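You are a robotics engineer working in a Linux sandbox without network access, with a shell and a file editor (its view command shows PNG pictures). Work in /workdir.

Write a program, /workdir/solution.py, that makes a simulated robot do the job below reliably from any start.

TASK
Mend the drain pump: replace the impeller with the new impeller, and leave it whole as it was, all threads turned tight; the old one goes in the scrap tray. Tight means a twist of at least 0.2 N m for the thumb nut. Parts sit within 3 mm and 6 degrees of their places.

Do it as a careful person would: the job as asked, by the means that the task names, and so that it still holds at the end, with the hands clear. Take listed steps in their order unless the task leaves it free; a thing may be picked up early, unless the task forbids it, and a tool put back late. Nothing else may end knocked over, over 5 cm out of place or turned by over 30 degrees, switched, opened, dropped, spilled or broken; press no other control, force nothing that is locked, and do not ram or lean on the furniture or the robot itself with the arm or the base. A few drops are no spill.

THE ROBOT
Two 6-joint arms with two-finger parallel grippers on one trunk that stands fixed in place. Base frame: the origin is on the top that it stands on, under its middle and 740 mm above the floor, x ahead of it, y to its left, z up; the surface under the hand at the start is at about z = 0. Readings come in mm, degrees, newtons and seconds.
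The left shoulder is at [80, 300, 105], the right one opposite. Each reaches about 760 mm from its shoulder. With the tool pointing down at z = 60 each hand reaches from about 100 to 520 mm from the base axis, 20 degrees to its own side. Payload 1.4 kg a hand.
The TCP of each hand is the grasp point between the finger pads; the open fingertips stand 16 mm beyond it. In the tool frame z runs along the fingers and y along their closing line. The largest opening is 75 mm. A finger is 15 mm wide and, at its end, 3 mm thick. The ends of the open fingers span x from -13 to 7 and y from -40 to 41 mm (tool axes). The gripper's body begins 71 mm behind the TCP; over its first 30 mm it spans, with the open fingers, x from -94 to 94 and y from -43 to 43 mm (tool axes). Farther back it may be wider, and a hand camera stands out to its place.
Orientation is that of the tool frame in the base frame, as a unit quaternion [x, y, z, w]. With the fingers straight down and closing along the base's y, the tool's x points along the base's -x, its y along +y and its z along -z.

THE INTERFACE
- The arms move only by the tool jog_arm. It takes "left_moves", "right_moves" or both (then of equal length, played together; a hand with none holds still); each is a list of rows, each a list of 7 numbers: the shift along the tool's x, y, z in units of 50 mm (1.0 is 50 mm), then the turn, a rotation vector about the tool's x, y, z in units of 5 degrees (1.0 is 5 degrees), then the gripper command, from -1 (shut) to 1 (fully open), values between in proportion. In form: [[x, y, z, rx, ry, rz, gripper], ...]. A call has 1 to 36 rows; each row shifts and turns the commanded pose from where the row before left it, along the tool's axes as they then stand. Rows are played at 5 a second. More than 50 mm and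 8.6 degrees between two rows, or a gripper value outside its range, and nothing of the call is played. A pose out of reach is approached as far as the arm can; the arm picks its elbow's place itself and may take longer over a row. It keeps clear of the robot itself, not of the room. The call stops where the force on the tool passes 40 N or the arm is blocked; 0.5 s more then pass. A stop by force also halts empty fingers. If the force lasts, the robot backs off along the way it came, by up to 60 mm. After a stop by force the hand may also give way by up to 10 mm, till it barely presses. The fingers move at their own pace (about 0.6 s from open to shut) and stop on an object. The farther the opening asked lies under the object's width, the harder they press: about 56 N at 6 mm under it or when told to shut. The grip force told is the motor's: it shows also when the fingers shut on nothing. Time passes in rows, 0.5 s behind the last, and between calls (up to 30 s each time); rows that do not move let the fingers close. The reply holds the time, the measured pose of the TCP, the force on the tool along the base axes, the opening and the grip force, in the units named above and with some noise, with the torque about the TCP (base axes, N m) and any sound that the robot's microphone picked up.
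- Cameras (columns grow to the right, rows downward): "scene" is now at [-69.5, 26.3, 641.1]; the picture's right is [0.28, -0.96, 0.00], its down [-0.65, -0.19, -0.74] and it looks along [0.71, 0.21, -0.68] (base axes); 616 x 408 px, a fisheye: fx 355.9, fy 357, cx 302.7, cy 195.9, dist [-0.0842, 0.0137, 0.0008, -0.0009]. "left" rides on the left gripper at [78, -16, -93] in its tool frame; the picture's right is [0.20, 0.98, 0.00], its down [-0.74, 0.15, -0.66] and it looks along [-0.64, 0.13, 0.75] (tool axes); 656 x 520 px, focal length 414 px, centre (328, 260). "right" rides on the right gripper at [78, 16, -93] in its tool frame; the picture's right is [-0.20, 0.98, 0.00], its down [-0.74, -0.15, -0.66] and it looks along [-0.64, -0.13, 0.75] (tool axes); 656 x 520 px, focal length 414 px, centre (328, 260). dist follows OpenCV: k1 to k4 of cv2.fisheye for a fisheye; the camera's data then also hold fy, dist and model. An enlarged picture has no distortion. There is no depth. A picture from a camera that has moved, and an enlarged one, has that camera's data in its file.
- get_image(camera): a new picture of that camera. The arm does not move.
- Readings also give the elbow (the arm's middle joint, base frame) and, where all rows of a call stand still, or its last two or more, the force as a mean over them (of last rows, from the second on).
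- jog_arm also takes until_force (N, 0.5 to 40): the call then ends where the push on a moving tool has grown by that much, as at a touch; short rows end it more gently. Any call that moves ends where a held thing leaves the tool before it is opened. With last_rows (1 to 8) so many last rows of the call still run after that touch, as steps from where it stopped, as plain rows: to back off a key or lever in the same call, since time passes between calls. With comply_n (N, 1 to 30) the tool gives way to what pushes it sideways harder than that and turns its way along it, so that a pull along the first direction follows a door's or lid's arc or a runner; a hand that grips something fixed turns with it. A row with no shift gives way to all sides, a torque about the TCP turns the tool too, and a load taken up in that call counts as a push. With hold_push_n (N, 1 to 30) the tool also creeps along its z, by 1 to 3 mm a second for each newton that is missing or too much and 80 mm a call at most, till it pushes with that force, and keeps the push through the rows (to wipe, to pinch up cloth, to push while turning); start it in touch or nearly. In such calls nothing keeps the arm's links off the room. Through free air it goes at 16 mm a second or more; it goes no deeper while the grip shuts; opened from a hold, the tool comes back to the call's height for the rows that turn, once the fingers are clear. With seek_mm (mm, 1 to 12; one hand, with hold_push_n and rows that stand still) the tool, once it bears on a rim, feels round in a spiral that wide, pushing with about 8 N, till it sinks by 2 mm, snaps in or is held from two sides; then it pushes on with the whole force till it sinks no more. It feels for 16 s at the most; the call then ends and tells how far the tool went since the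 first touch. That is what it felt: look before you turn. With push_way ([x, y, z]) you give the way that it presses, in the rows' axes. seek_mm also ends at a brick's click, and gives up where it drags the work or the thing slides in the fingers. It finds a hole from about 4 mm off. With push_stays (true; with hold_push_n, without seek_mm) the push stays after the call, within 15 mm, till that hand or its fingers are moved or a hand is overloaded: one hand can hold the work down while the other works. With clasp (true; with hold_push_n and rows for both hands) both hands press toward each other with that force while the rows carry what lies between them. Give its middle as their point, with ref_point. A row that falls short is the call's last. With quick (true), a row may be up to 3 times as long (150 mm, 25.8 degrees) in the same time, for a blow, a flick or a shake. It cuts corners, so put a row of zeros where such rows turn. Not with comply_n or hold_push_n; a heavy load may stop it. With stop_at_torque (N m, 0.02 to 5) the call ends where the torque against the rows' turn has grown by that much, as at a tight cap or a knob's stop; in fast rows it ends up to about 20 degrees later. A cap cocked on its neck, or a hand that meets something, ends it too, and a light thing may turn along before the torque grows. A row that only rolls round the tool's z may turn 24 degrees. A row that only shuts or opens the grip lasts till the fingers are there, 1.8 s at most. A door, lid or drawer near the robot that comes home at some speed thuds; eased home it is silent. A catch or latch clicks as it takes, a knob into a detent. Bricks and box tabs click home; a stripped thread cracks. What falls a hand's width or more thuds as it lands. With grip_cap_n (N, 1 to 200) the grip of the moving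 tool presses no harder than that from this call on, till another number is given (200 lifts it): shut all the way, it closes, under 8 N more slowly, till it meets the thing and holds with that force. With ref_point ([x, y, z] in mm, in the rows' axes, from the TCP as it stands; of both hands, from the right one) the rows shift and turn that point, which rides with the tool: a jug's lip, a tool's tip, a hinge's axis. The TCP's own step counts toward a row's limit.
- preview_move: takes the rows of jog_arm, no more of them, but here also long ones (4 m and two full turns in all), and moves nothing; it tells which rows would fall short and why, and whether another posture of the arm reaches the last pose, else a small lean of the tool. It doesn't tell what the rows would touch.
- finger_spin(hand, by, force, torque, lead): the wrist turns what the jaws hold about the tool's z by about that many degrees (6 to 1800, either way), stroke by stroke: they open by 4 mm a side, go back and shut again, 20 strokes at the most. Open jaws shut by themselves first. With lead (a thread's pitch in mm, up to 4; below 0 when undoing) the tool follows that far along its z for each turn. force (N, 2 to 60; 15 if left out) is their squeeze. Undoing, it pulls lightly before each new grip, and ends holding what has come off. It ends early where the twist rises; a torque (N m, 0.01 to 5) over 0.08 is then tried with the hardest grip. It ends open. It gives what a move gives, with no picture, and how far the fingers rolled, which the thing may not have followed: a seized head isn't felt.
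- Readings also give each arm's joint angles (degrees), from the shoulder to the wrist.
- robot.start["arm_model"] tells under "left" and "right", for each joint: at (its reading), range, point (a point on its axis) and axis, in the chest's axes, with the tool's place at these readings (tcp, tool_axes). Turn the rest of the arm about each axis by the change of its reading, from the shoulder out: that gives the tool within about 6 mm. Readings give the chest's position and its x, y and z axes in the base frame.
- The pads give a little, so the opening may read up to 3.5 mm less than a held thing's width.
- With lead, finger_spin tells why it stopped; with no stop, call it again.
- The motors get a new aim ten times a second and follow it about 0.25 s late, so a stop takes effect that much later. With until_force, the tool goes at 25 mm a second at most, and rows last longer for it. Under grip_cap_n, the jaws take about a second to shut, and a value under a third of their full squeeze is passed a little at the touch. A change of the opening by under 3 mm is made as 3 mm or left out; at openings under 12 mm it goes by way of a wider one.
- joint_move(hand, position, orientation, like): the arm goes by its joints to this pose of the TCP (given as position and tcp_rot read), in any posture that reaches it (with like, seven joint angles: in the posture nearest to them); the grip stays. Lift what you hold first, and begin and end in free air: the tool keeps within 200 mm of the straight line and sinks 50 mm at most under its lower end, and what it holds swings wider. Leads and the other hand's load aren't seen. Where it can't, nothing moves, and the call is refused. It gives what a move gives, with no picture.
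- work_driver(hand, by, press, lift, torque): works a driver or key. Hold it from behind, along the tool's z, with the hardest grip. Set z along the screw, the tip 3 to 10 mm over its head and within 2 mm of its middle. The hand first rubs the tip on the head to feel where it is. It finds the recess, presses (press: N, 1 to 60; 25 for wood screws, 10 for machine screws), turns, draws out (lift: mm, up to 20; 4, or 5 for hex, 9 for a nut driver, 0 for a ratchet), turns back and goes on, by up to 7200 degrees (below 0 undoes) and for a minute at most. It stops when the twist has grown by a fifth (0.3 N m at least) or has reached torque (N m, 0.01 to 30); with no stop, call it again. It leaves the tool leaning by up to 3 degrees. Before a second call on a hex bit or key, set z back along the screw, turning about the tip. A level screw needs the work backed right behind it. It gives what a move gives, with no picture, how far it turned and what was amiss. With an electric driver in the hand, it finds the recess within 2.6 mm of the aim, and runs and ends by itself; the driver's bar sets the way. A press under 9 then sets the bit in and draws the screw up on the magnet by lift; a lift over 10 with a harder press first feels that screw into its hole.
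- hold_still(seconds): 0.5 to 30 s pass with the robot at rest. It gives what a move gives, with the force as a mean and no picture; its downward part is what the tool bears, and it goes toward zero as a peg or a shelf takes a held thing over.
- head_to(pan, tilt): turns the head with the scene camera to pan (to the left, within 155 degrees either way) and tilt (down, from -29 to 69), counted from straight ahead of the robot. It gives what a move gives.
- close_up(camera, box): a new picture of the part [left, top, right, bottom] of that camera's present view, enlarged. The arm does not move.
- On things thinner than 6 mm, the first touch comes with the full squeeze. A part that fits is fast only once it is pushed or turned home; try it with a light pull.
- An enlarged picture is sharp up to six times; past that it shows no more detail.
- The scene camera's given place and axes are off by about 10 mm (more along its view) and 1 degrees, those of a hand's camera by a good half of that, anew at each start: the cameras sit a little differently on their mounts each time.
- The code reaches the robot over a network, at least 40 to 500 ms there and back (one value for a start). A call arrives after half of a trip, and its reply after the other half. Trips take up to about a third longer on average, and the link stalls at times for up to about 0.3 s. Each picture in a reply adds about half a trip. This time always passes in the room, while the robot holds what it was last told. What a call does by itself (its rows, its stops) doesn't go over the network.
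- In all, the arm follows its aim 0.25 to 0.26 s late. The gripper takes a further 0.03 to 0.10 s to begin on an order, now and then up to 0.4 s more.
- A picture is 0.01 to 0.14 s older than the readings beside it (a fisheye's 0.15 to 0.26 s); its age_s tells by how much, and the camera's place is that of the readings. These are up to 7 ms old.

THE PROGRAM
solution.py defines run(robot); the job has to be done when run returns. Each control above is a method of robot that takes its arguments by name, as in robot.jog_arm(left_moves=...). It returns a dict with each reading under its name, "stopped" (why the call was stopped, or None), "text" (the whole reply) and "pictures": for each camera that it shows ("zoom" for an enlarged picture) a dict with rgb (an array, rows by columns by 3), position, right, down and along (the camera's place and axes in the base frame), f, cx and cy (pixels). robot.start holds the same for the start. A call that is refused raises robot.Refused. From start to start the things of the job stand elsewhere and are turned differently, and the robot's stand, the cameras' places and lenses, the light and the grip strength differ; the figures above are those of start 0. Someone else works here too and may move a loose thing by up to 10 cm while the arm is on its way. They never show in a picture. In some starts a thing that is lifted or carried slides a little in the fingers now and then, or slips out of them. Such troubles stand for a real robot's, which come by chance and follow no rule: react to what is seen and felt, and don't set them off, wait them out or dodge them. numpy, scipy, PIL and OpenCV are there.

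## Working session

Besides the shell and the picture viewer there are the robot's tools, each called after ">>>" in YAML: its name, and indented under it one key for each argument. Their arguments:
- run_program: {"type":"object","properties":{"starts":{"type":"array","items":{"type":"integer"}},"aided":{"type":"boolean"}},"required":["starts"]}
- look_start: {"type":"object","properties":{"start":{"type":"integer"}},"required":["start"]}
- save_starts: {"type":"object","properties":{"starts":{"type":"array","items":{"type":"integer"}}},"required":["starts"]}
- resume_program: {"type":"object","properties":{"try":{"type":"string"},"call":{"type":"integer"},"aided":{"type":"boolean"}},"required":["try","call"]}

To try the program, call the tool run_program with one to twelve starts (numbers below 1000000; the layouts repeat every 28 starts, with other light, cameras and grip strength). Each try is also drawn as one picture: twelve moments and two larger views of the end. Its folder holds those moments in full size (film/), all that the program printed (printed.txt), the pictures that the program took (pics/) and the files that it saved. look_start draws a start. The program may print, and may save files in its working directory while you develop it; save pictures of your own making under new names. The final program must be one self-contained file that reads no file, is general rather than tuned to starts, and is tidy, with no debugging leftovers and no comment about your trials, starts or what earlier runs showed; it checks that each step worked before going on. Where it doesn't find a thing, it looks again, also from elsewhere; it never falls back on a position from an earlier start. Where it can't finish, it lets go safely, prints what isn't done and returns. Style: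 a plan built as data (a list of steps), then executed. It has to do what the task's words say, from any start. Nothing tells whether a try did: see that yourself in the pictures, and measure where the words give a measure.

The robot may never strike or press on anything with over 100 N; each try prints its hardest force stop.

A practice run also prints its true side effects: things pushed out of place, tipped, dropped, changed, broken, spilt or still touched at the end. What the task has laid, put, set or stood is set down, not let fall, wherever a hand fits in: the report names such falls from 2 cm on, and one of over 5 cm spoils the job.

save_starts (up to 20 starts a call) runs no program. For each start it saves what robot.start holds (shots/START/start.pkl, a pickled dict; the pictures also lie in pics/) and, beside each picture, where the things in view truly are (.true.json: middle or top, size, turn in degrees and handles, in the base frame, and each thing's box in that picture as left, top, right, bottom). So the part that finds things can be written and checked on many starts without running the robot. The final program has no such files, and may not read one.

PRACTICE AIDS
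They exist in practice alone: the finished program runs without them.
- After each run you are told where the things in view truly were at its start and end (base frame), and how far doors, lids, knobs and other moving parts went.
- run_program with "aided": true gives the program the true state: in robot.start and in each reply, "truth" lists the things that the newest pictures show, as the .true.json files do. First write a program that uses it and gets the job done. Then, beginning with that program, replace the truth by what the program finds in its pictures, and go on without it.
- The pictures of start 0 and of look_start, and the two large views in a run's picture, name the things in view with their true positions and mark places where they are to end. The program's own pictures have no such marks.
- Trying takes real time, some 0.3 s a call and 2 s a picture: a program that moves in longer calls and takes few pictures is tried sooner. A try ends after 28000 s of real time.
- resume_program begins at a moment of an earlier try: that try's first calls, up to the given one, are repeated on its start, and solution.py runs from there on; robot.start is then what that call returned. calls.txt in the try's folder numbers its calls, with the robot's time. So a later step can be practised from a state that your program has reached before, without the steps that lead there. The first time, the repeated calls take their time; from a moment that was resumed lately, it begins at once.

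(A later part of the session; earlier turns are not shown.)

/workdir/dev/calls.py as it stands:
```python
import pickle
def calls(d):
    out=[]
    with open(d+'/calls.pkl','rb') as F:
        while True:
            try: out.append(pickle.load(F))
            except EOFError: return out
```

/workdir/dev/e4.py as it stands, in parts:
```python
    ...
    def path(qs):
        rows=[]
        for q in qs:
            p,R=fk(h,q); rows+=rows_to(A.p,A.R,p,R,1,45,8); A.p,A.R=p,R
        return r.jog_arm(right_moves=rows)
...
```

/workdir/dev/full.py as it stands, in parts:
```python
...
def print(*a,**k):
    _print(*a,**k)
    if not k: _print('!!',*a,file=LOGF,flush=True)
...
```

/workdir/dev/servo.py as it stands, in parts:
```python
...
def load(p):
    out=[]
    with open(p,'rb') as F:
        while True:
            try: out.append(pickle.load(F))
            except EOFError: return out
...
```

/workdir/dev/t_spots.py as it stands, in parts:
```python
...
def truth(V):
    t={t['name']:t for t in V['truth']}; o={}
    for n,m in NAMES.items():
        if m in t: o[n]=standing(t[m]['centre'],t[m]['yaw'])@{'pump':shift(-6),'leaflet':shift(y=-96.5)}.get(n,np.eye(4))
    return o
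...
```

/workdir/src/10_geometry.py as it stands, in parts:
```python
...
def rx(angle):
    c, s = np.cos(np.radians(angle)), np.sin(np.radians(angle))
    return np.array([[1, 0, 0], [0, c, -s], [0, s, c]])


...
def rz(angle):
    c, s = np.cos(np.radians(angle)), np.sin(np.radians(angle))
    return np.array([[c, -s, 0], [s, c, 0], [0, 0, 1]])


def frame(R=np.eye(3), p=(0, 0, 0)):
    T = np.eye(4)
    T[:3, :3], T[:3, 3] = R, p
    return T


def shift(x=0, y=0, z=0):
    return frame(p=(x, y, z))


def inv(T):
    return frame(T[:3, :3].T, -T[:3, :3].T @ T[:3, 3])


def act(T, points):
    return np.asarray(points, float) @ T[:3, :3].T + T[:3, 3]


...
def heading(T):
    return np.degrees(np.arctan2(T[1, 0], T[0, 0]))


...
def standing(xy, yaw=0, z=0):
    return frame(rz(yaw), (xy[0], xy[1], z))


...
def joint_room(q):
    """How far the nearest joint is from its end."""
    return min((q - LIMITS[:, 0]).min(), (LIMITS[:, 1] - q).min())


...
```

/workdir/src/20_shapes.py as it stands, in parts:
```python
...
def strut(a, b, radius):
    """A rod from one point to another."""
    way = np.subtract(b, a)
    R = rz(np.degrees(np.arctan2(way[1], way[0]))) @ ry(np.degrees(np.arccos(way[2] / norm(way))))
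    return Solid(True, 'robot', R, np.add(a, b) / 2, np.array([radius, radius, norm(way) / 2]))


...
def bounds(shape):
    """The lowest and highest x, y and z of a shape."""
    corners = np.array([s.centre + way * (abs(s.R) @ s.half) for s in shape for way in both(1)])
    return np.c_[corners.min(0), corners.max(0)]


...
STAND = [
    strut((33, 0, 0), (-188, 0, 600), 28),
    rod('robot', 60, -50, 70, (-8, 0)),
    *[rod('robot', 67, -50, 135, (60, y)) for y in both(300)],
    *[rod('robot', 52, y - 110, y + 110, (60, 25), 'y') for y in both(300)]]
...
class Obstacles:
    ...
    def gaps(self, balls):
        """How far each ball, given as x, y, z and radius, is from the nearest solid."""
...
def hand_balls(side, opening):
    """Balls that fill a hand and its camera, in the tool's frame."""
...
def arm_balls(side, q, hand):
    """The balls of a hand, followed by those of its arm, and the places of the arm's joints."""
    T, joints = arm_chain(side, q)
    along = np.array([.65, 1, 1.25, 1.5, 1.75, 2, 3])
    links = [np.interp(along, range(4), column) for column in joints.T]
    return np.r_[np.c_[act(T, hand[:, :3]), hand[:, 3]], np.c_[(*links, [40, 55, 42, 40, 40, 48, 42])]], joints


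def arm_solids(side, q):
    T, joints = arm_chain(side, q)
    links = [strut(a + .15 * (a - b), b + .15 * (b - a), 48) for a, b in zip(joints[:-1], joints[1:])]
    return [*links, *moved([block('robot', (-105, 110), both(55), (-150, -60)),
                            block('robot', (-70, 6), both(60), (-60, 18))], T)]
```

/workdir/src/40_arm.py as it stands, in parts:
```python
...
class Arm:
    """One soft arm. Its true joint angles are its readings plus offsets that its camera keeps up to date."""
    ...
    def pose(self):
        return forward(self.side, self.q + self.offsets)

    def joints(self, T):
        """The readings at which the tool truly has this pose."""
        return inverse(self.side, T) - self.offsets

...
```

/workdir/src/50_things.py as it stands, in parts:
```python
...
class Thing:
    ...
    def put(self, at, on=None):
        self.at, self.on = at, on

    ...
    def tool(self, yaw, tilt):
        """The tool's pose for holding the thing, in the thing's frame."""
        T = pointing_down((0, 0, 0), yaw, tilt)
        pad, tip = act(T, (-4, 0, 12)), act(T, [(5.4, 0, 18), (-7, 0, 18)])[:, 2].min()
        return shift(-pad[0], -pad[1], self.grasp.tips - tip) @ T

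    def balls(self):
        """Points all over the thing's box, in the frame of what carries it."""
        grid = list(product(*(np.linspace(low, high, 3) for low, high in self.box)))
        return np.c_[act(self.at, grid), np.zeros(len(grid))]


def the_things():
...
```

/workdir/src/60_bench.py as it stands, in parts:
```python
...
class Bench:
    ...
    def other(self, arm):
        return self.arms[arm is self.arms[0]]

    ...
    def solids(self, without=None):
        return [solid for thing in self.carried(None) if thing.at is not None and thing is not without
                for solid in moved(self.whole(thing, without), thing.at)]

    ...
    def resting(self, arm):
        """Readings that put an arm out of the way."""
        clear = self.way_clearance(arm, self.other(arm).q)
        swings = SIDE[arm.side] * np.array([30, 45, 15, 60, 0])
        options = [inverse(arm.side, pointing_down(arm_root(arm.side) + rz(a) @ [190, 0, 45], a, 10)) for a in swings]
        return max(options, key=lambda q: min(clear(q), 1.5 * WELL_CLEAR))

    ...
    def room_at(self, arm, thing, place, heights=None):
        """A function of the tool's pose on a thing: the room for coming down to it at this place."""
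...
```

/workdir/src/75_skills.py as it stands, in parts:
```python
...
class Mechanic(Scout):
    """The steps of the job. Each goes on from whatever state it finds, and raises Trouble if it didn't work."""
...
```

```bash
cd /workdir && cat dev/lib.py dev/replay.py dev/ed.py; cat dev/t_plan.py; for s in 2 4 9 16; do echo == $s; grep -E "^====|^!!|stopped|heard|REFUSED" runs/030_start$s/log.txt | cut -c1-170; done
```

```text
import glob,sys
_src=''.join(open(f).read() for f in sorted(glob.glob('/workdir/src/*.py')))
exec(compile(_src,'src','exec'))
import pickle,time,os,json
from PIL import Image
np.set_printoptions(precision=2,suppress=True,linewidth=200)
def overlay(pic,edges_at,T,scale=1):
    im=cv2.resize((255*(pic.rgb/255.)**.8).astype('uint8'),None,fx=scale,fy=scale,interpolation=cv2.INTER_CUBIC)
    e=edges_at(T)
    if len(e.points):
        g,w=pic.match(e,2); ok=(norm(g-e.pixels,1)<1)&(w>0)
        for p,o in zip(e.pixels,ok): cv2.circle(im,tuple(int(x) for x in ((p+.5)*scale-.5)*16),12,(0,255,0) if o else (255,0,255),-1,cv2.LINE_AA,4)
    return im
def view(path):
    d=pickle.load(open(path,'rb')); p=Picture(d['data']); p.camera=d['camera']; p.hidden=d['hidden']; p.d=d; return p
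def loadpic(png):
    d=json.load(open(png[:-4]+'.json')); d['rgb']=np.array(Image.open(png).convert('RGB')); return d
def sheet(ims,out,cols=3):
    h=max(i.shape[0] for i in ims); w=max(i.shape[1] for i in ims); M=np.zeros((h*((len(ims)+cols-1)//cols),w*cols,3),'uint8')
    for k,i in enumerate(ims): M[k//cols*h:k//cols*h+i.shape[0],k%cols*w:k%cols*w+i.shape[1]]=i
    Image.fromarray(M).save(out)
import sys; sys.path.insert(0,'/workdir/dev'); from lib import *
from servo import load
from calls import calls
import glob
def pics(d):
    """call number -> picture file"""
    files=sorted(glob.glob(d+'/pics/*.png')); files=[f for f in files if not os.path.basename(f).startswith('000_')]
    ns=[n for n,name,k,e in calls(d) if name in('get_image','close_up')]
    assert len(ns)==len(files),(len(ns),len(files)); return dict(zip(ns,files))
def picture(f,s):
    p=Picture(loadpic(f)); p.camera=forward(s['side'],s['q']+s['offsets'])@s['eye']; hide_gripper(p,inv(s['eye']),s['width']); return p
def sub(p,a,b):
    p='/workdir/src/'+p if '/' not in p else p
    s=open(p).read(); assert s.count(a)==1,(p,a,s.count(a)); open(p,'w').write(s.replace(a,b))
def cut(p,a,b,new):
    p='/workdir/src/'+p if '/' not in p else p
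    s=open(p).read(); assert s.count(a)==1,(p,a,s.count(a)); i=s.index(a); j=s.index(b,i+1); open(p,'w').write(s[:i]+new+s[j:])
import sys; sys.path.insert(0,'/workdir/dev'); from t_spots import *
class R0:
    def __init__(s,n): s.start=pickle.load(open(f'/workdir/shots/{n}/start.pkl','rb'))
EXTRA={2:{'new impeller':standing((290,50),0)},9:{'leaflet':standing((-75,-150),93)},16:{'scrap tray':standing((185,-436),-75)}}
def make(n):
    b=Bench(R0(n)); tr=truth(pickle.load(open(f'/workdir/dev/survey/{n}.pkl','rb'))['views'][0]); tr.update(EXTRA.get(n,{}))
    for k,T in tr.items(): b.things[k].put(T)
    return b
def sim(b,out):
    T=b.things
    def go(arm,q):
        o=b.other(arm); r=b.resting(o)
        if abs(o.q-r).max()>3: out.append('.'*(len(b.route(o,r))-1)); o.q=r
        out.append('.'*(len(b.route(arm,q))-1)); arm.q=q
    def top(arm,place,tool): return arm.joints(shift(z=b.lift(place))@place@tool)
    def pick(t,goal,spins):
        arm,tool=b.choose_grasp(t,goal,spins); arm.opening=arm.width=t.grasp.opening; room=b.room_at(arm,t,t.pose)(tool)
        out.append(f' {t.name[:3]}:{arm.side[0].upper()}{np.degrees(np.arcsin(tool[2,0]))*-1:.0f}/{room:.0f}'); go(arm,top(arm,t.pose,tool)); t.put(inv(tool),arm); arm.opening=arm.width=t.grasp.width
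    def park(t,near):
        arm=t.on; P=b.choose_spot(t,near); out.append(f'>({P[0,3]:.0f},{P[1,3]:.0f})/{b.room_at(arm,t,P)(inv(t.at)):.0f}'); go(arm,top(arm,P,inv(t.at))); t.put(P)
    def carry(t,goal,spins,on):
        for _ in range(3):
            pick(t,goal,spins); room,P=b.choose_spin(t,goal,spins)
            if room>TOO_NEAR: out.append(f'>{room:.0f}'); go(t.on,top(t.on,P,inv(t.at))); t.put(inv(on.at)@P,on); return
            park(t,goal[:3,3])
        out.append('FAILED')
    for arm in b.arms: go(arm,b.resting(arm))
    for arm in b.arms:
        q=b.choose_lookout(arm,b.pump.at[:3,3])
        if q is None: out.append('NOLOOK')
        else: go(arm,q)
    W=b.pump.at; nuts=T['first thumb nut'],T['second thumb nut']
    for t in nuts:
        arm,tilt,a,c=b.choose_strokes(t); out.append(f' [{arm.side[0]}{tilt}:{c-a:.0f}]'); t.put(shift(z=5.2)@t.seat,b.pump); pick(t,W,()); park(t,W[:3,3])
    for t in T['lint chamber'],T['volute']: pick(t,W,()); park(t,W[:3,3])
    carry(T['old impeller'],T['scrap tray'].at@shift(z=4),ALL_ROUND,T['scrap tray'])
    for t in T['new impeller'],T['volute'],T['lint chamber'],*nuts: carry(t,W@t.seat,range(0,360,t.period),b.pump)
    for arm in b.arms: go(arm,b.resting(arm))
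if __name__=='__main__':
  for n in eval(sys.argv[1]):
    out=[]; t0=time.time()
    try: sim(make(n),out)
    except Trouble as e: out.append(' TROUBLE '+str(e))
    print(n,''.join(out),f'{time.time()-t0:.0f}s',flush=True)
== 2
==== STEP 0 look round pump, scrap tray, leaflet, new impeller at call 0 t0.0 wall 0
==== STEP 1 get bearings at call 39 t0.0 wall 125
==== STEP 2 find scrap tray at call 48 t90.2 wall 155
==== STEP 3 find new impeller at call 48 t90.2 wall 155
==== STEP 4 unscrew first thumb nut at call 98 t178.1 wall 306
==== STEP 5 set aside first thumb nut at call 171 t305.2 wall 490
==== STEP 6 unscrew second thumb nut at call 188 t324.4 wall 523
==== STEP 7 set aside second thumb nut at call 260 t440.1 wall 696
==== STEP 8 set aside lint chamber at call 278 t457.6 wall 723
==== STEP 9 set aside volute at call 310 t496.8 wall 775
==== STEP 10 scrap old impeller, scrap tray at call 339 t538.4 wall 827
#358 t566.8 jog_ar r n1 [200.3, 40.7, 117.6] F [1.0, 1.6, -2.0] [0.1, 0.01, 0.03] w 14.0 49.3  heard: pop
==== STEP 11 fit new impeller at call 378 t585.8 wall 886
!! fit new impeller: the new impeller is not in the fingers as it should be
#425 t642.6 jog_ar l n3 [196.5, 45.5, 98.2] F [0.3, -1.3, 15.0] [0.25, 0.03, -0.04] w 13.5 48.3  heard: snap
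==== STEP 12 fit volute at call 429 t646.9 wall 973
==== STEP 13 fit lint chamber at call 470 t701.8 wall 1051
==== STEP 14 run down first thumb nut at call 507 t741.7 wall 1106
!! run down first thumb nut: the left arm was stopped (out of reach)
!! run down first thumb nut: the left arm was stopped (out of reach)
!! run down first thumb nut: the left arm was stopped (out of reach)
!! run down first thumb nut: the left arm was stopped (out of reach)
!! run down first thumb nut: the left arm was stopped (out of reach)
==== STEP 99 recover at call 620 t877.9 wall 1287
==== STEP 18 clear hands at call 623 t880.6 wall 1289
!! Not done: run down first thumb nut; run down second thumb nut; tighten second thumb nut; tighten first thumb nut
== 4
==== STEP 0 look round pump, scrap tray, leaflet, new impeller at call 0 t0.0 wall 0
==== STEP 1 get bearings at call 6 t0.0 wall 38
==== STEP 2 find scrap tray at call 15 t40.4 wall 68
==== STEP 3 find new impeller at call 15 t40.4 wall 68
==== STEP 4 unscrew first thumb nut at call 15 t40.4 wall 68
==== STEP 5 set aside first thumb nut at call 86 t156.1 wall 247
==== STEP 6 unscrew second thumb nut at call 103 t174.4 wall 278
==== STEP 7 set aside second thumb nut at call 182 t306.8 wall 480
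==== STEP 8 set aside lint chamber at call 200 t325.7 wall 515
==== STEP 9 set aside volute at call 232 t374.1 wall 588
==== STEP 10 scrap old impeller, scrap tray at call 267 t419.8 wall 659
#281 t440.6 jog_ar r n1 [253.3, -2.6, 117.7] F [1.2, 3.0, -1.3] [0.08, -0.06, 0.05] w 14.0 55.3  heard: pop
==== STEP 11 fit new impeller at call 302 t463.2 wall 728
!! fit new impeller: no hand can get at the new impeller
!! fit new impeller: no hand can get at the new impeller
!! fit new impeller: no hand can get at the new impeller
!! fit new impeller: no hand can get at the new impeller
!! fit new impeller: no hand can get at the new impeller
==== STEP 99 recover at call 302 t463.2 wall 731
==== STEP 18 clear hands at call 302 t463.2 wall 731
!! Not done: fit new impeller; fit volute; fit lint chamber; run down first thumb nut; run down second thumb nut; tighten second thumb nut; tighten first thumb nut
== 9
==== STEP 0 look round pump, scrap tray, leaflet, new impeller at call 0 t0.0 wall 0
==== STEP 1 get bearings at call 8 t0.0 wall 42
==== STEP 2 find scrap tray at call 14 t31.8 wall 59
==== STEP 3 find new impeller at call 14 t31.8 wall 59
==== STEP 4 unscrew first thumb nut at call 14 t31.8 wall 59
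==== STEP 5 set aside first thumb nut at call 120 t195.7 wall 318
==== STEP 6 unscrew second thumb nut at call 136 t211.4 wall 343
==== STEP 7 set aside second thumb nut at call 215 t330.5 wall 528
==== STEP 8 set aside lint chamber at call 232 t348.7 wall 558
==== STEP 9 set aside volute at call 260 t385.4 wall 619
==== STEP 10 scrap old impeller, scrap tray at call 290 t422.5 wall 684
#307 t449.6 jog_ar l n1 [90.3, -109.1, 122.6] F [0.2, -0.4, -2.8] [-0.07, 0.0, 0.03] w 14.0 51.6  heard: pop
==== STEP 11 fit new impeller at call 328 t470.1 wall 751
!! fit new impeller: the right arm was stopped (out of reach)
#369 t528.2 jog_ar r n2 [105.4, -117.0, 89.6] F [1.1, 2.7, 23.2] [0.05, -0.07, -0.02] w 13.7 52.7  heard: snap
==== STEP 12 fit volute at call 373 t532.4 wall 830
!! fit volute: the volute is not in the fingers as it should be
!! fit volute: the volute is not in the fingers as it should be
!! fit volute: the volute is not in the fingers as it should be
!! fit volute: the volute is not in the fingers as it should be
!! fit volute: the volute is not in the fingers as it should be
==== STEP 99 recover at call 398 t572.1 wall 891
==== STEP 18 clear hands at call 398 t572.1 wall 891
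!! Not done: fit volute; fit lint chamber; run down first thumb nut; run down second thumb nut; tighten second thumb nut; tighten first thumb nut
== 16
==== STEP 0 look round pump, scrap tray, leaflet, new impeller at call 0 t0.0 wall 0
==== STEP 1 get bearings at call 21 t0.0 wall 65
==== STEP 2 find scrap tray at call 27 t49.1 wall 81
==== STEP 3 find new impeller at call 36 t58.6 wall 107
==== STEP 4 unscrew first thumb nut at call 36 t58.6 wall 107
==== STEP 5 set aside first thumb nut at call 107 t187.1 wall 279
==== STEP 6 unscrew second thumb nut at call 126 t207.9 wall 310
==== STEP 7 set aside second thumb nut at call 205 t333.5 wall 505
==== STEP 8 set aside lint chamber at call 223 t351.3 wall 534
==== STEP 9 set aside volute at call 255 t391.1 wall 592
==== STEP 10 scrap old impeller, scrap tray at call 285 t429.5 wall 650
#298 t449.8 jog_ar r n1 [200.0, -154.0, 110.5] F [1.9, -0.8, -3.8] [0.11, -0.09, 0.07] w 14.1 49.5  heard: pop
!! scrap old impeller, scrap tray: the old impeller does not come down as it should
!! scrap old impeller, scrap tray: the old impeller does not come down as it should
!! scrap old impeller, scrap tray: the old impeller does not come down as it should
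==== STEP 11 fit new impeller at call 349 t499.2 wall 755
#391 t546.6 jog_ar r n2 [198.5, -153.9, 93.8] F [1.7, 0.3, 17.5] [-0.04, 0.16, 0.01] w 14.1 54.1  heard: snap
==== STEP 12 fit volute at call 395 t550.8 wall 823
!! fit volute: the volute is not in the fingers as it should be
!! fit volute: the volute is not in the fingers as it should be
!! fit volute: the volute is not in the fingers as it should be
!! fit volute: the volute is not in the fingers as it should be
!! fit volute: the volute is not in the fingers as it should be
==== STEP 99 recover at call 419 t587.7 wall 880
==== STEP 18 clear hands at call 419 t587.7 wall 880
!! clear hands: the volute is not in the fingers as it should be
!! clear hands: the volute is not in the fingers as it should be
!! clear hands: the volute is not in the fingers as it should be
!! clear hands: the volute is not in the fingers as it should be
!! clear hands: the volute is not in the fingers as it should be
!! Not done: fit volute; fit lint chamber; run down first thumb nut; run down second thumb nut; tighten second thumb nut; tighten first thumb nut
```

```bash
cd /workdir && cat > dev/offline.py <<'EOF'
import sys; sys.path.insert(0,'/workdir/dev'); from lib import *
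def restore(path):
    d=pickle.load(open(path,'rb')); m=Mechanic.__new__(Mechanic); m.robot=None; m.things=the_things(); m.pump=m.things['pump']; m.head_error=d['head_error']; m.table_end=d['table_end']; m.arms=[]
    for a in d['arms']: x=Arm.__new__(Arm); x.play=np.zeros(6); x.__dict__.update(a); x.robot=None; m.arms.append(x)
    for n,t in d['things'].items():
        m.things[n].__dict__.update(t); m.things[n].on={None:None,'left':m.arms[0],'right':m.arms[1],**m.things}[t['on']]
    return m
EOF
cat > /tmp/c4.py <<'EOF'
import sys; sys.path.insert(0,'/workdir/dev'); from offline import *
m=restore('/workdir/runs/030_start4/step11.pkl')
for n,t in m.things.items(): print(n,t.pose[:3,3].round(0),round(heading(t.pose)))
print([a.offsets for a in m.arms])
t=m.things['new impeller']
for arm in m.arms:
    room=m.room_at(arm,t,t.pose)
    print(arm.side)
    for tilt in (-35,-25,-15,-5,5,10,15,20,25,35):
        print(tilt,' '.join(f'{max(-99,room(t.tool(y,tilt))):4.0f}' for y in range(0,360,10)))
EOF
python /tmp/c4.py; grep -E "TRUTH" runs/030_start4/log.txt | tail -1; ls runs/030_start4 | head -20; ls runs/030_start4/film
```

```text
pump [255.  -0.   0.] -90
scrap tray [ 284. -222.    0.] -66
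leaflet [ 480. -141.    0.] -84
new impeller [  92. -185.    0.] -144
old impeller [ 282. -222.    4.] -166
volute [ 370. -389.    0.] 179
lint chamber [250. 209.   0.] 30
first thumb nut [130. -30.   0.] 150
second thumb nut [128.  48.   0.] -150
[array([-0.39, -0.03, -0.42,  0.63,  0.88,  4.5 ]), array([-1.17, -0.51, -0.28, -0.05, -1.06, -1.82])]
left
-35  -99  -99  -99  -99  -99  -99  -99  -99  -99  -99  -99  -99  -99  -99  -99  -99  -10  -10  -10  -14  -65  -99  -99  -99  -99  -99  -99  -99  -74  -23  -15  -21  -10  -99  -99  -99
-25  -99  -99  -99  -99  -99  -99  -99  -99  -99  -99  -99  -99  -99  -99  -99  -56  -11  -11  -11  -16  -63  -99  -99  -99  -99  -99  -99  -99  -74  -26  -17  -22  -10  -99  -99  -99
-15  -99  -99  -99  -99  -99  -99  -99  -99  -99  -99  -99  -99  -99  -99  -99  -47  -12  -11  -11  -21  -66  -99  -99  -99  -99  -99  -99  -99  -78  -33  -19  -21  -15  -99  -99  -99
-5  -99  -99  -99  -99  -99  -99  -99  -99  -99  -99  -99  -99  -99  -99  -99  -50  -13  -13  -12  -30  -74  -99  -99  -99  -99  -99  -99  -99  -87  -44   -1   -3  -28  -99  -99  -99
5  -99  -99  -99  -99  -99  -99  -99  -99  -99  -99  -99  -99  -99  -99  -99  -99  -49  -41  -37  -42  -84  -99  -99  -99  -99  -99  -99  -99  -98  -56  -39  -44  -59  -99  -99  -99
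10  -99  -29  -19  -13   -9   -6   -6   -7  -11  -16  -24  -37  -99  -99  -99  -99  -99  -99  -99  -99  -99  -99  -99  -99  -99  -99  -99  -99  -99  -99  -99  -99  -99  -99  -99  -99
15  -20  -18  -19  -19  -19  -19  -20  -20  -20  -20  -20  -17  -16  -19  -99  -99  -99  -99  -99  -99  -99  -99  -99  -99  -99  -99  -99  -99  -99  -99  -99  -99  -99  -99  -32   -7
20  -19  -16  -12  -12  -11  -13  -15  -15  -16  -18  -19  -17  -17   -1  -41  -99  -99  -99  -99  -99  -99  -99  -99  -99  -99  -99  -99  -99  -99  -99  -99  -99  -99  -99  -17  -19
25  -18  -15  -11   -8   -6   -9  -13  -13  -13  -15  -17  -17  -15  -17  -34  -99  -99  -99  -99  -99  -99  -99  -99  -99  -99  -99  -99  -99  -99  -99  -99  -99  -99  -99   -7  -19
35  -15  -13  -10   -8   -5   -2   -5   -9  -14  -11  -13  -14  -15  -17  -31  -99  -99  -99  -99  -99  -99  -99  -99  -99  -99  -99  -99  -99  -99  -99  -99  -99  -99  -99  -18  -17
right
-35  -46  -13  -38  -75  -99  -59  -27   -6  -30  -26  -22  -20  -18  -17  -15  -15  -15  -15  -15   -0   -2   -3   -4   -3   -2   -8  -10  -19  -13  -13  -14  -19  -24  -31  -37  -42
-25  -38   -2  -13  -16  -99  -17   -9  -46  -29  -26  -22  -21  -17  -17  -16  -15  -15  -15  -15  -12   -9   -6   -6  -11  -13  -11  -10  -12  -13  -14  -17  -19  -24  -29  -31  -36
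-15  -34  -50  -44  -99  -99  -99  -29  -45  -29  -24  -22  -20  -19  -16  -17  -16  -15  -15  -14  -12   -9  -10  -19  -25  -25  -20  -12  -12  -13  -16  -17  -19  -23  -25  -31  -34
-5   -1  -57  -99  -99  -99  -99  -99  -49  -28  -22  -21  -18  -19  -18  -17  -17  -16  -16  -15  -11  -13  -22  -34  -41  -38  -27  -13  -14  -16  -18  -18  -19  -20  -25  -29  -27
5  -64  -99  -99  -99  -99  -99  -99  -99  -61  -16  -20  -18  -17  -18  -19  -17  -18  -16  -15  -12  -28  -30  -41  -46  -42  -29  -27  -18  -20  -19  -19  -18  -20  -23  -23  -18
10  -89  -99  -99  -99  -99  -99  -99  -99  -88  -46   -4  -18  -18  -17  -20  -18  -18  -17  -15  -12  -29  -37  -44  -53  -41  -35  -25  -20  -19  -20  -18  -19  -20  -20   -5  -47
15  -99  -99  -99  -99  -99  -99  -99  -99  -99  -72  -33  -18  -17  -17  -19  -19  -18  -18  -16  -13  -29  -46  -48  -58  -45  -42  -22  -21  -20  -20  -19  -18  -18  -20  -33  -72
20  -99  -99  -99  -99  -99  -99  -99  -99  -99  -96  -60  -23  -16  -18  -19  -21  -19  -20  -16  -16  -31  -49  -55  -56  -55  -39  -23  -20  -22  -19  -18  -18  -18  -23  -59  -94
25  -99  -99  -99  -99  -99  -99  -99  -99  -99  -99  -85  -51  -16  -17  -18  -21  -21  -20  -17  -17  -33  -49  -65  -66  -55  -35  -23  -22  -22  -20  -19  -18  -15  -50  -83  -99
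35  -99  -99  -99  -99  -99  -99  -99  -99  -99  -99  -99  -99  -72  -41   -6  -21  -24  -22  -19  -22  -36  -55  -71  -70  -53  -35  -24  -24  -22  -21   -8  -38  -69  -97  -99  -99
   TRUTH [('pump volute', [365.0, -386.0, 15.0], 179.0, 0), ('lint chamber', [241.0, 204.0, 17.0], 30.0, 0), ('new impeller', [96.0, -176.0, 12.0], -144.0, 0), ('thumb nut', [125.0, -24.0, 8.0], -53.0, 0), ('thumb nut', [126.0, 39.0, 8.0], 30.0, 0), ('impeller', [275.0, -220.0, 16.0], -166.0, 0), ('scrap tray', [277.0, -218.0, 11.0], -66.0, 0), ('pump leaflet', [553.0, -126.0, 133.0], -84.0, 0)]
calls.pkl
calls.txt
film
film.png
fit0003_1.jpg
fit0004_1.jpg
fit0005_1.jpg
fit0006_1.jpg
fit0009_1.jpg
fit0011_1.jpg
fit0012_1.jpg
fit0015_1.jpg
fit0017_1.jpg
fit0019_1.jpg
fit0019_2.jpg
fit0021_1.jpg
fit0021_2.jpg
fit0024_1.jpg
fit0024_2.jpg
fit0029_1.jpg
00_0s.png
01_27s.png
02_54s.png
03_79s.png
04_102s.png
05_133s.png
06_158s.png
07_197s.png
08_249s.png
09_312s.png
10_393s.png
11_470s.png
```

View /workdir/runs/030_start4/film.png

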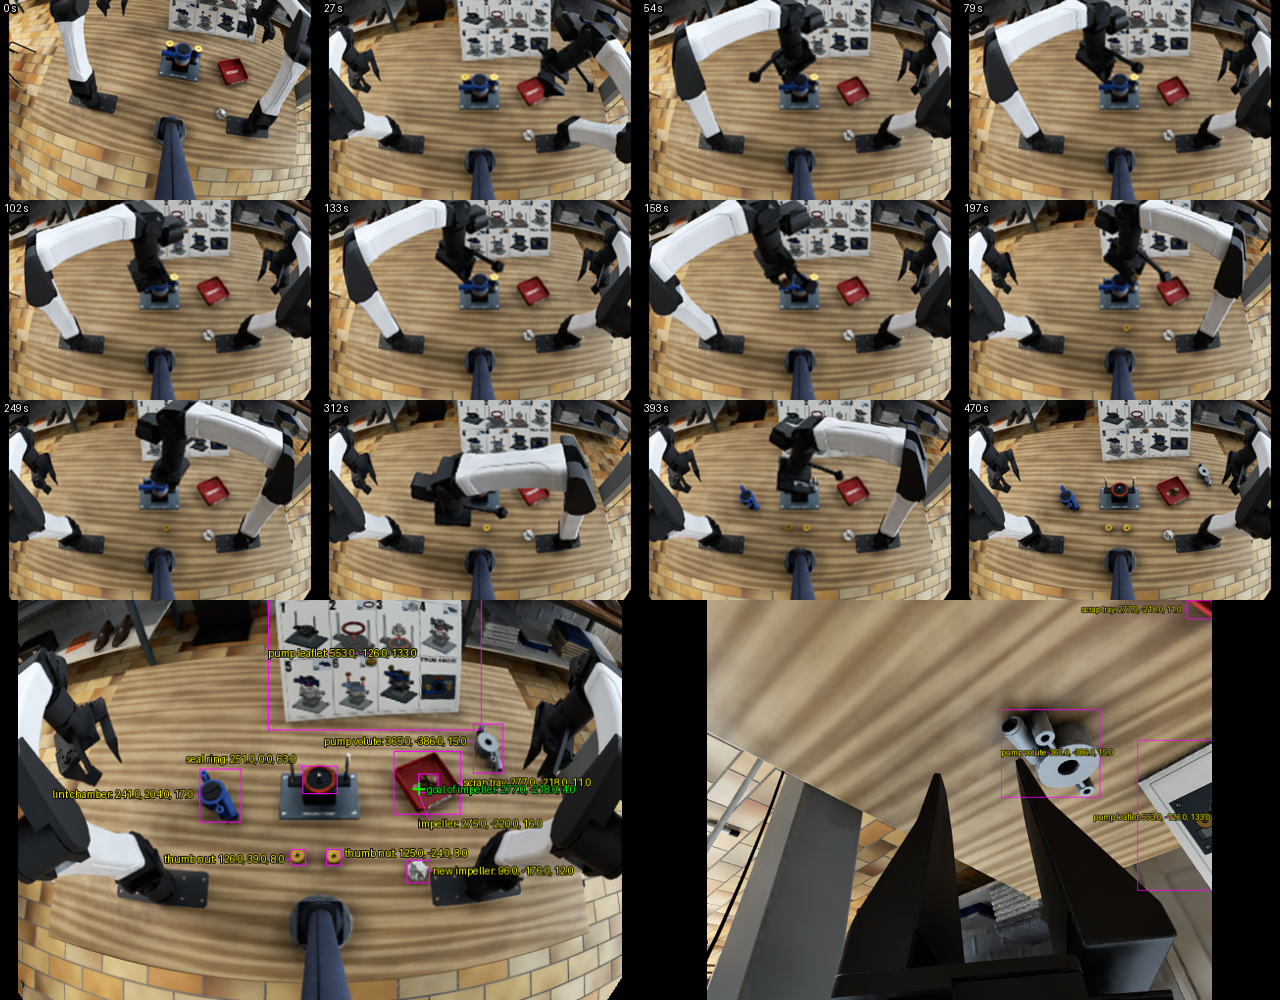

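```bash
cd /workdir && cat > /tmp/c4.py <<'EOF'
import sys; sys.path.insert(0,'/workdir/dev'); from offline import *
m=restore('/workdir/runs/030_start4/step11.pkl')
t=m.things['new impeller']; t.put(standing((96,-176),0))
def tool(yaw,tilt,side):
    T=t.tool(yaw,tilt); pad=act(T,(-4,0,12))
    return shift(*pad)@frame(rz(yaw)@rx(side)@rz(-yaw))@shift(*-pad)@T
for arm in m.arms:
    room=m.room_at(arm,t,t.pose)
    for side in (-15,-8,0,8,15):
      best=sorted([(round(room(tool(y,tilt,side))),y,tilt) for tilt in (-25,-15,-5,5,10,15,20,25) for y in range(0,360,10)])[::-1][:6]
      print(arm.side,side,best)
EOF
python /tmp/c4.py; cat > /tmp/lay.py <<'EOF'
import sys; sys.path.insert(0,'/workdir/dev'); from t_spots import *
for n in range(18):
    tr=truth(pickle.load(open(f'/workdir/dev/survey/{n}.pkl','rb'))['views'][0])
    P=tr['pump']
    print(n,[(k[:4],T[:2,3].round().astype(int).tolist(),round(heading(T))) for k,T in tr.items()],'rel',[(k[:4],(inv(P)@T)[:2,3].round().astype(int).tolist()) for k,T in tr.items() if k!='pump'])
EOF
python /tmp/lay.py; cat dev/t_spots.py
```

```text
left -15 [(1, 10, -15), (1, 10, -25), (0, 350, 25), (0, 350, 20), (0, 350, 15), (0, 340, 25)]
left -8 [(1, 260, 25), (-1, 250, 25), (-1, 40, -15), (-1, 40, -25), (-1, 30, -15), (-1, 30, -25)]
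left 0 [(0, 260, 25), (-1, 220, 10), (-1, 40, -25), (-1, 30, -25), (-2, 330, 10), (-2, 270, 25)]
left 8 [(-1, 260, 25), (-2, 310, 15), (-2, 250, 25), (-2, 40, -25), (-2, 30, -25), (-3, 250, 5)]
left 15 [(-1, 260, 25), (-2, 260, 5), (-2, 40, -25), (-3, 250, 25), (-4, 240, 25), (-4, 230, -5)]
right -15 [(3, 80, -25), (1, 70, -15), (1, 70, -25), (-1, 350, 25), (-1, 300, 5), (-1, 90, -25)]
right -8 [(3, 80, -25), (0, 70, -15), (0, 70, -25), (-2, 60, -15), (-2, 60, -25), (-3, 50, -5)]
right 0 [(0, 70, -25), (-1, 310, 5), (-1, 80, -25), (-2, 120, -15), (-2, 120, -25), (-2, 110, -25)]
right 8 [(2, 100, -25), (0, 200, 10), (0, 110, -15), (0, 110, -25), (-1, 180, 20), (-1, 90, -25)]
right 15 [(5, 90, -25), (2, 100, -15), (2, 100, -25), (0, 110, -5), (0, 110, -15), (0, 110, -25)]
0 [('pump', [250, 50], -90), ('scra', [269, -249], -51), ('leaf', [425, 19], -94), ('new ', [130, -131], -48)] rel [('scra', [299, 19]), ('leaf', [31, 175]), ('new ', [181, -120])]
1 [('pump', [250, 50], -90), ('scra', [252, -119], -104), ('leaf', [432, 63], -80), ('new ', [84, 70], -54)] rel [('scra', [169, 2]), ('leaf', [-13, 182]), ('new ', [-20, -166])]
2 [('pump', [200, 50], -90), ('scra', [141, -164], -149), ('leaf', [380, -18], -90)] rel [('scra', [214, -59]), ('leaf', [68, 180])]
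3 [('pump', [250, 50], -90), ('scra', [152, -140], 171), ('leaf', [407, 153], -94), ('new ', [46, -100], 122)] rel [('scra', [190, -98]), ('leaf', [-103, 157]), ('new ', [150, -204])]
4 [('pump', [250, 0], -90), ('scra', [277, -218], -66), ('leaf', [457, -136], -84), ('new ', [96, -176], -144)] rel [('scra', [218, 27]), ('leaf', [136, 207]), ('new ', [176, -154])]
5 [('pump', [250, 150], -90), ('scra', [230, -130], -112), ('leaf', [416, 13], -82), ('new ', [148, -9], -61)] rel [('scra', [280, -20]), ('leaf', [137, 166]), ('new ', [159, -102])]
6 [('pump', [250, 150], -90), ('scra', [183, -157], 29), ('leaf', [422, 58], -77), ('new ', [270, 284], 110)] rel [('scra', [307, -67]), ('leaf', [92, 172]), ('new ', [-134, 20])]
7 [('pump', [250, 50], -90), ('scra', [233, -228], -92), ('leaf', [445, 34], -85), ('new ', [63, -88], 0)] rel [('scra', [278, -17]), ('leaf', [16, 195]), ('new ', [138, -187])]
8 [('pump', [250, 50], -90), ('scra', [251, -133], -96), ('leaf', [418, 94], -103), ('new ', [82, -53], 31)] rel [('scra', [183, 1]), ('leaf', [-44, 168]), ('new ', [103, -168])]
9 [('pump', [100, -100], 90), ('scra', [253, 97], -14), ('new ', [-12, -121], 108)] rel [('scra', [197, -153]), ('new ', [-21, 112])]
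10 [('pump', [250, 150], -90), ('scra', [128, 61], 108), ('leaf', [366, 222], -100), ('new ', [264, -5], 172)] rel [('scra', [89, -122]), ('leaf', [-72, 116]), ('new ', [155, 14])]
11 [('pump', [250, 50], -90), ('scra', [248, -233], -79), ('leaf', [317, 67], -89), ('new ', [251, -79], -7)] rel [('scra', [283, -2]), ('leaf', [-17, 67]), ('new ', [129, 1])]
12 [('pump', [250, 50], -90), ('scra', [178, -109], -76), ('leaf', [424, 61], -79), ('new ', [119, 102], 35)] rel [('scra', [159, -72]), ('leaf', [-11, 174]), ('new ', [-52, -131])]
13 [('pump', [200, 0], -90), ('scra', [287, -192], -75), ('leaf', [429, -12], -93), ('new ', [186, -187], 94)] rel [('scra', [192, 87]), ('leaf', [12, 229]), ('new ', [187, -14])]
14 [('pump', [250, 50], -90), ('scra', [171, -111], -88), ('leaf', [419, 80], -75), ('new ', [282, -125], -129)] rel [('scra', [161, -79]), ('leaf', [-30, 169]), ('new ', [175, 32])]
15 [('pump', [250, 0], -90), ('scra', [294, -227], -113), ('leaf', [413, -49], -92), ('new ', [158, -270], 89)] rel [('scra', [227, 44]), ('leaf', [49, 163]), ('new ', [270, -92])]
16 [('pump', [200, -150], -90), ('scra', [185, -436], -75), ('leaf', [340, -30], -98), ('new ', [250, -290], -11)] rel [('scra', [286, -15]), ('leaf', [-120, 140]), ('new ', [140, 50])]
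17 [('pump', [200, 0], -90), ('scra', [171, -169], -5), ('leaf', [331, 27], -91), ('new ', [61, -107], -130)] rel [('scra', [169, -29]), ('leaf', [-27, 131]), ('new ', [107, -139])]
import sys,re; sys.path.insert(0,'/workdir/dev'); from lib import *
class Fake:
    def __init__(s,V): s.V=V
    def get_image(s,camera): return {'pictures':{'scene':s.V['scene']}}
    def close_up(s,camera,box): return {'pictures':{'zoom':s.zoom}}
TH=the_things(); NAMES={'pump':'pump volute','scrap tray':'scrap tray','leaflet':'pump leaflet','new impeller':'new impeller'}
WHOLE=BASE+moved(VOLUTE,shift(z=65))+moved(CHAMBER,shift(z=95))+moved(NUT,shift(STUD,0,125))+moved(NUT,shift(-STUD,0,125))
def truth(V):
    t={t['name']:t for t in V['truth']}; o={}
    for n,m in NAMES.items():
        if m in t: o[n]=standing(t[m]['centre'],t[m]['yaw'])@{'pump':shift(-6),'leaflet':shift(y=-96.5)}.get(n,np.eye(4))
    return o
if __name__=='__main__':
  for s in eval(sys.argv[1]):
    V=pickle.load(open(f'dev/survey/{s}.pkl','rb'))['views'][0]; r=Fake(V); v=View(r,'scene'); tr=truth(V)
    known=sum((arm_solids(k,q) for k,q in V['q'].items()),[]); line=f'{s:2d}'
    for n in NAMES:
        if n not in tr: continue
        th=TH[n]; sp=v.spots(th.cue,known); shape=WHOLE if n=='pump' else th.shape
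        c=act(tr[n],(0,52,0) if n=='leaflet' else (0,0,0))
        d=[norm((p-c)[:2]) for p in sp]; k=next((i for i,x in enumerate(d) if x<40+th.cue.radius),None)
        line+=f' | {n[:5]} {k}/{len(sp)}'
        if k is not None:
            line+=f' d{d[k]:.0f}'
            if len(sys.argv)>2:
                r.zoom=V['zooms'][NAMES[n]]; t0=time.time(); sc,P=v.examine(th,shape,sp[k],known); e=P[:2,3]-tr[n][:2,3]
                line+=f' s{sc:.2f} e{e[0]:.0f},{e[1]:.0f},{wrap(heading(P)-heading(tr[n]),th.period if n!='leaflet' else 360):.0f} {time.time()-t0:.0f}s'
        known=known+moved(shape,tr[n])
    print(line,flush=True)
```

```bash
cd /workdir && cat > /tmp/c4.py <<'EOF'
import sys; sys.path.insert(0,'/workdir/dev'); from offline import *
m=restore('/workdir/runs/030_start4/step11.pkl')
t=m.things['new impeller']; t.put(standing((96,-176),0))
def tool(yaw,tilt,side):
    T=t.tool(yaw,tilt); pad=act(T,(-4,0,12))
    return shift(*pad)@frame(rz(yaw)@rx(side)@rz(-yaw))@shift(*-pad)@T
for arm in m.arms:
    arm.offsets=np.zeros(6)
    hand=hand_balls(arm.side,32); rest=m.resting(m.other(arm)); print('rest',rest)
    parts={'mast':STAND[:2],'roots':STAND[2:4],'plates':STAND[4:],'other':arm_solids(m.other(arm).side,rest),'things':[s for s in m.solids(t) if bounds([s])[2,1]>14.5]}
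    parts={k:Obstacles(v) for k,v in parts.items()}
    out=[]
    for side in (-25,-15,0,15,25):
      for tilt in (-25,-15,-5,5,15,25,35,45):
        for y in range(0,360,10):
            r={}
            for z in (0,55):
                q=arm.joints(shift(z=z)@t.pose@tool(y,tilt,side)); balls,j=arm_balls(arm.side,q,hand)
                r['joint']=min(r.get('joint',999),4*(joint_room(q)-2.5))
                if r['joint']<-20: break
                r['own']=min(r.get('own',999),Obstacles([strut(*j[:2],47)]).gaps(balls[:len(hand)]).min()+4)
                for k,o in parts.items(): r[k]=min(r.get(k,999),o.gaps(balls).min()+4*(k!='things'))
            out.append((min(r.values()),side,tilt,y,{k:round(v) for k,v in r.items()},q.round()))
    for side in (-25,-15,0,15,25):
        for o in sorted([o for o in out if o[1]==side],key=lambda o:-o[0])[:3]: print(arm.side,*o[1:])
EOF
python /tmp/c4.py
```

```text
rest [-30.   -17.12 112.46  74.66  90.    -0.  ]
left -25 45 270 {'joint': 229, 'own': 230, 'mast': 20, 'roots': 55, 'plates': 12, 'other': 72, 'things': 20} [ 75.  18. 105.  14.  62.   7.]
left -25 45 260 {'joint': 199, 'own': 225, 'mast': 44, 'roots': 51, 'plates': 9, 'other': 68, 'things': 9} [73. 22. 98. 22. 54. -4.]
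left -25 35 260 {'joint': 173, 'own': 202, 'mast': 56, 'roots': 30, 'plates': 8, 'other': 48, 'things': 31} [ 74.  30.  81.  42.  56. -10.]
left -15 45 270 {'joint': 241, 'own': 232, 'mast': 16, 'roots': 48, 'plates': 12, 'other': 62, 'things': 22} [ 79.  16. 105.  15.  71.   2.]
left -15 45 260 {'joint': 235, 'own': 230, 'mast': 40, 'roots': 47, 'plates': 9, 'other': 62, 'things': 8} [ 77.  19. 100.  20.  63.  -7.]
left -15 35 260 {'joint': 187, 'own': 210, 'mast': 47, 'roots': 26, 'plates': 8, 'other': 41, 'things': 31} [ 78.  27.  85.  39.  66. -11.]
left 0 45 270 {'joint': 236, 'own': 235, 'mast': 11, 'roots': 41, 'plates': 12, 'other': 54, 'things': 23} [ 85.  15. 106.  14.  86.  -4.]
left 0 35 260 {'joint': 209, 'own': 220, 'mast': 36, 'roots': 27, 'plates': 8, 'other': 40, 'things': 30} [ 83.  22.  91.  33.  81. -14.]
left 0 45 260 {'joint': 241, 'own': 235, 'mast': 35, 'roots': 48, 'plates': 9, 'other': 60, 'things': 6} [ 82.  16. 105.  16.  77. -13.]
left 15 45 270 {'joint': 230, 'own': 236, 'mast': 7, 'roots': 44, 'plates': 12, 'other': 57, 'things': 24} [ 91.  15. 108.  12. 101. -10.]
left 15 35 260 {'joint': 235, 'own': 225, 'mast': 25, 'roots': 27, 'plates': 7, 'other': 43, 'things': 28} [ 89.  20.  96.  27.  96. -17.]
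left 15 35 250 {'joint': 238, 'own': 232, 'mast': 50, 'roots': 26, 'plates': 5, 'other': 42, 'things': 22} [ 87.  19.  97.  26.  89. -27.]
left 25 35 260 {'joint': 255, 'own': 227, 'mast': 20, 'roots': 25, 'plates': 7, 'other': 39, 'things': 26} [ 93.  19. 100.  22. 106. -21.]
left 25 35 250 {'joint': 247, 'own': 235, 'mast': 34, 'roots': 29, 'plates': 6, 'other': 43, 'things': 16} [ 91.  17. 103.  19.  98. -30.]
left 25 45 270 {'joint': 227, 'own': 237, 'mast': 6, 'roots': 44, 'plates': 12, 'other': 57, 'things': 24} [ 94.  15. 109.   9. 111. -15.]
rest [-30.   -17.12 112.46  74.66  90.    -0.  ]
right -25 -25 90 {'joint': 11, 'own': 6, 'mast': 6, 'roots': 13, 'plates': 8, 'other': 209, 'things': 42} [ 96.   4. 122.  83. 110.  17.]
right -25 -15 80 {'joint': 22, 'own': 7, 'mast': 24, 'roots': 5, 'plates': 5, 'other': 229, 'things': 61} [ 94.  -3. 124.  80. 109.  21.]
right -25 -25 80 {'joint': 5, 'own': 19, 'mast': 20, 'roots': 28, 'plates': 5, 'other': 203, 'things': 43} [ 91.   7. 120.  84. 107.  21.]
right -15 -25 80 {'joint': 11, 'own': 9, 'mast': 29, 'roots': 21, 'plates': 5, 'other': 215, 'things': 41} [ 86.   4. 120.  83. 101.  12.]
right -15 -15 70 {'joint': 25, 'own': 9, 'mast': 47, 'roots': 9, 'plates': 2, 'other': 243, 'things': 47} [ 83.  -4. 124.  79. 101.  17.]
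right -15 -25 70 {'joint': 8, 'own': 20, 'mast': 44, 'roots': 31, 'plates': 2, 'other': 221, 'things': 28} [ 81.   5. 119.  84.  99.  16.]
right 0 -25 70 {'joint': 13, 'own': 4, 'mast': 61, 'roots': 23, 'plates': 2, 'other': 251, 'things': 33} [ 72.   3. 120.  82.  89.   2.]
right 0 -25 110 {'joint': 18, 'own': 1, 'mast': 20, 'roots': 18, 'plates': 2, 'other': 221, 'things': 41} [ 91.   0. 123.  81.  98. -18.]
right 0 -15 120 {'joint': 34, 'own': 4, 'mast': 36, 'roots': 5, 'plates': 0, 'other': 260, 'things': 70} [ 92. -11. 128.  77.  97. -27.]
right 15 -25 90 {'joint': 5, 'own': 8, 'mast': 34, 'roots': 29, 'plates': 8, 'other': 241, 'things': 21} [ 73.   6. 119.  84.  84. -22.]
right 15 -15 100 {'joint': 19, 'own': 9, 'mast': 32, 'roots': 14, 'plates': 5, 'other': 260, 'things': 39} [ 74.  -3. 122.  81.  84. -29.]
right 15 -25 100 {'joint': 4, 'own': 15, 'mast': 24, 'roots': 34, 'plates': 5, 'other': 228, 'things': 20} [ 77.   6. 119.  85.  87. -27.]
right 25 -15 90 {'joint': 10, 'own': 11, 'mast': 51, 'roots': 18, 'plates': 8, 'other': 284, 'things': 36} [ 63.   1. 121.  83.  76. -33.]
right 25 -5 100 {'joint': 19, 'own': 16, 'mast': 56, 'roots': 13, 'plates': 5, 'other': 301, 'things': 49} [ 63.  -5. 124.  81.  74. -41.]
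right 25 -15 100 {'joint': 6, 'own': 24, 'mast': 38, 'roots': 29, 'plates': 5, 'other': 265, 'things': 30} [ 68.   2. 120.  84.  78. -38.]
```

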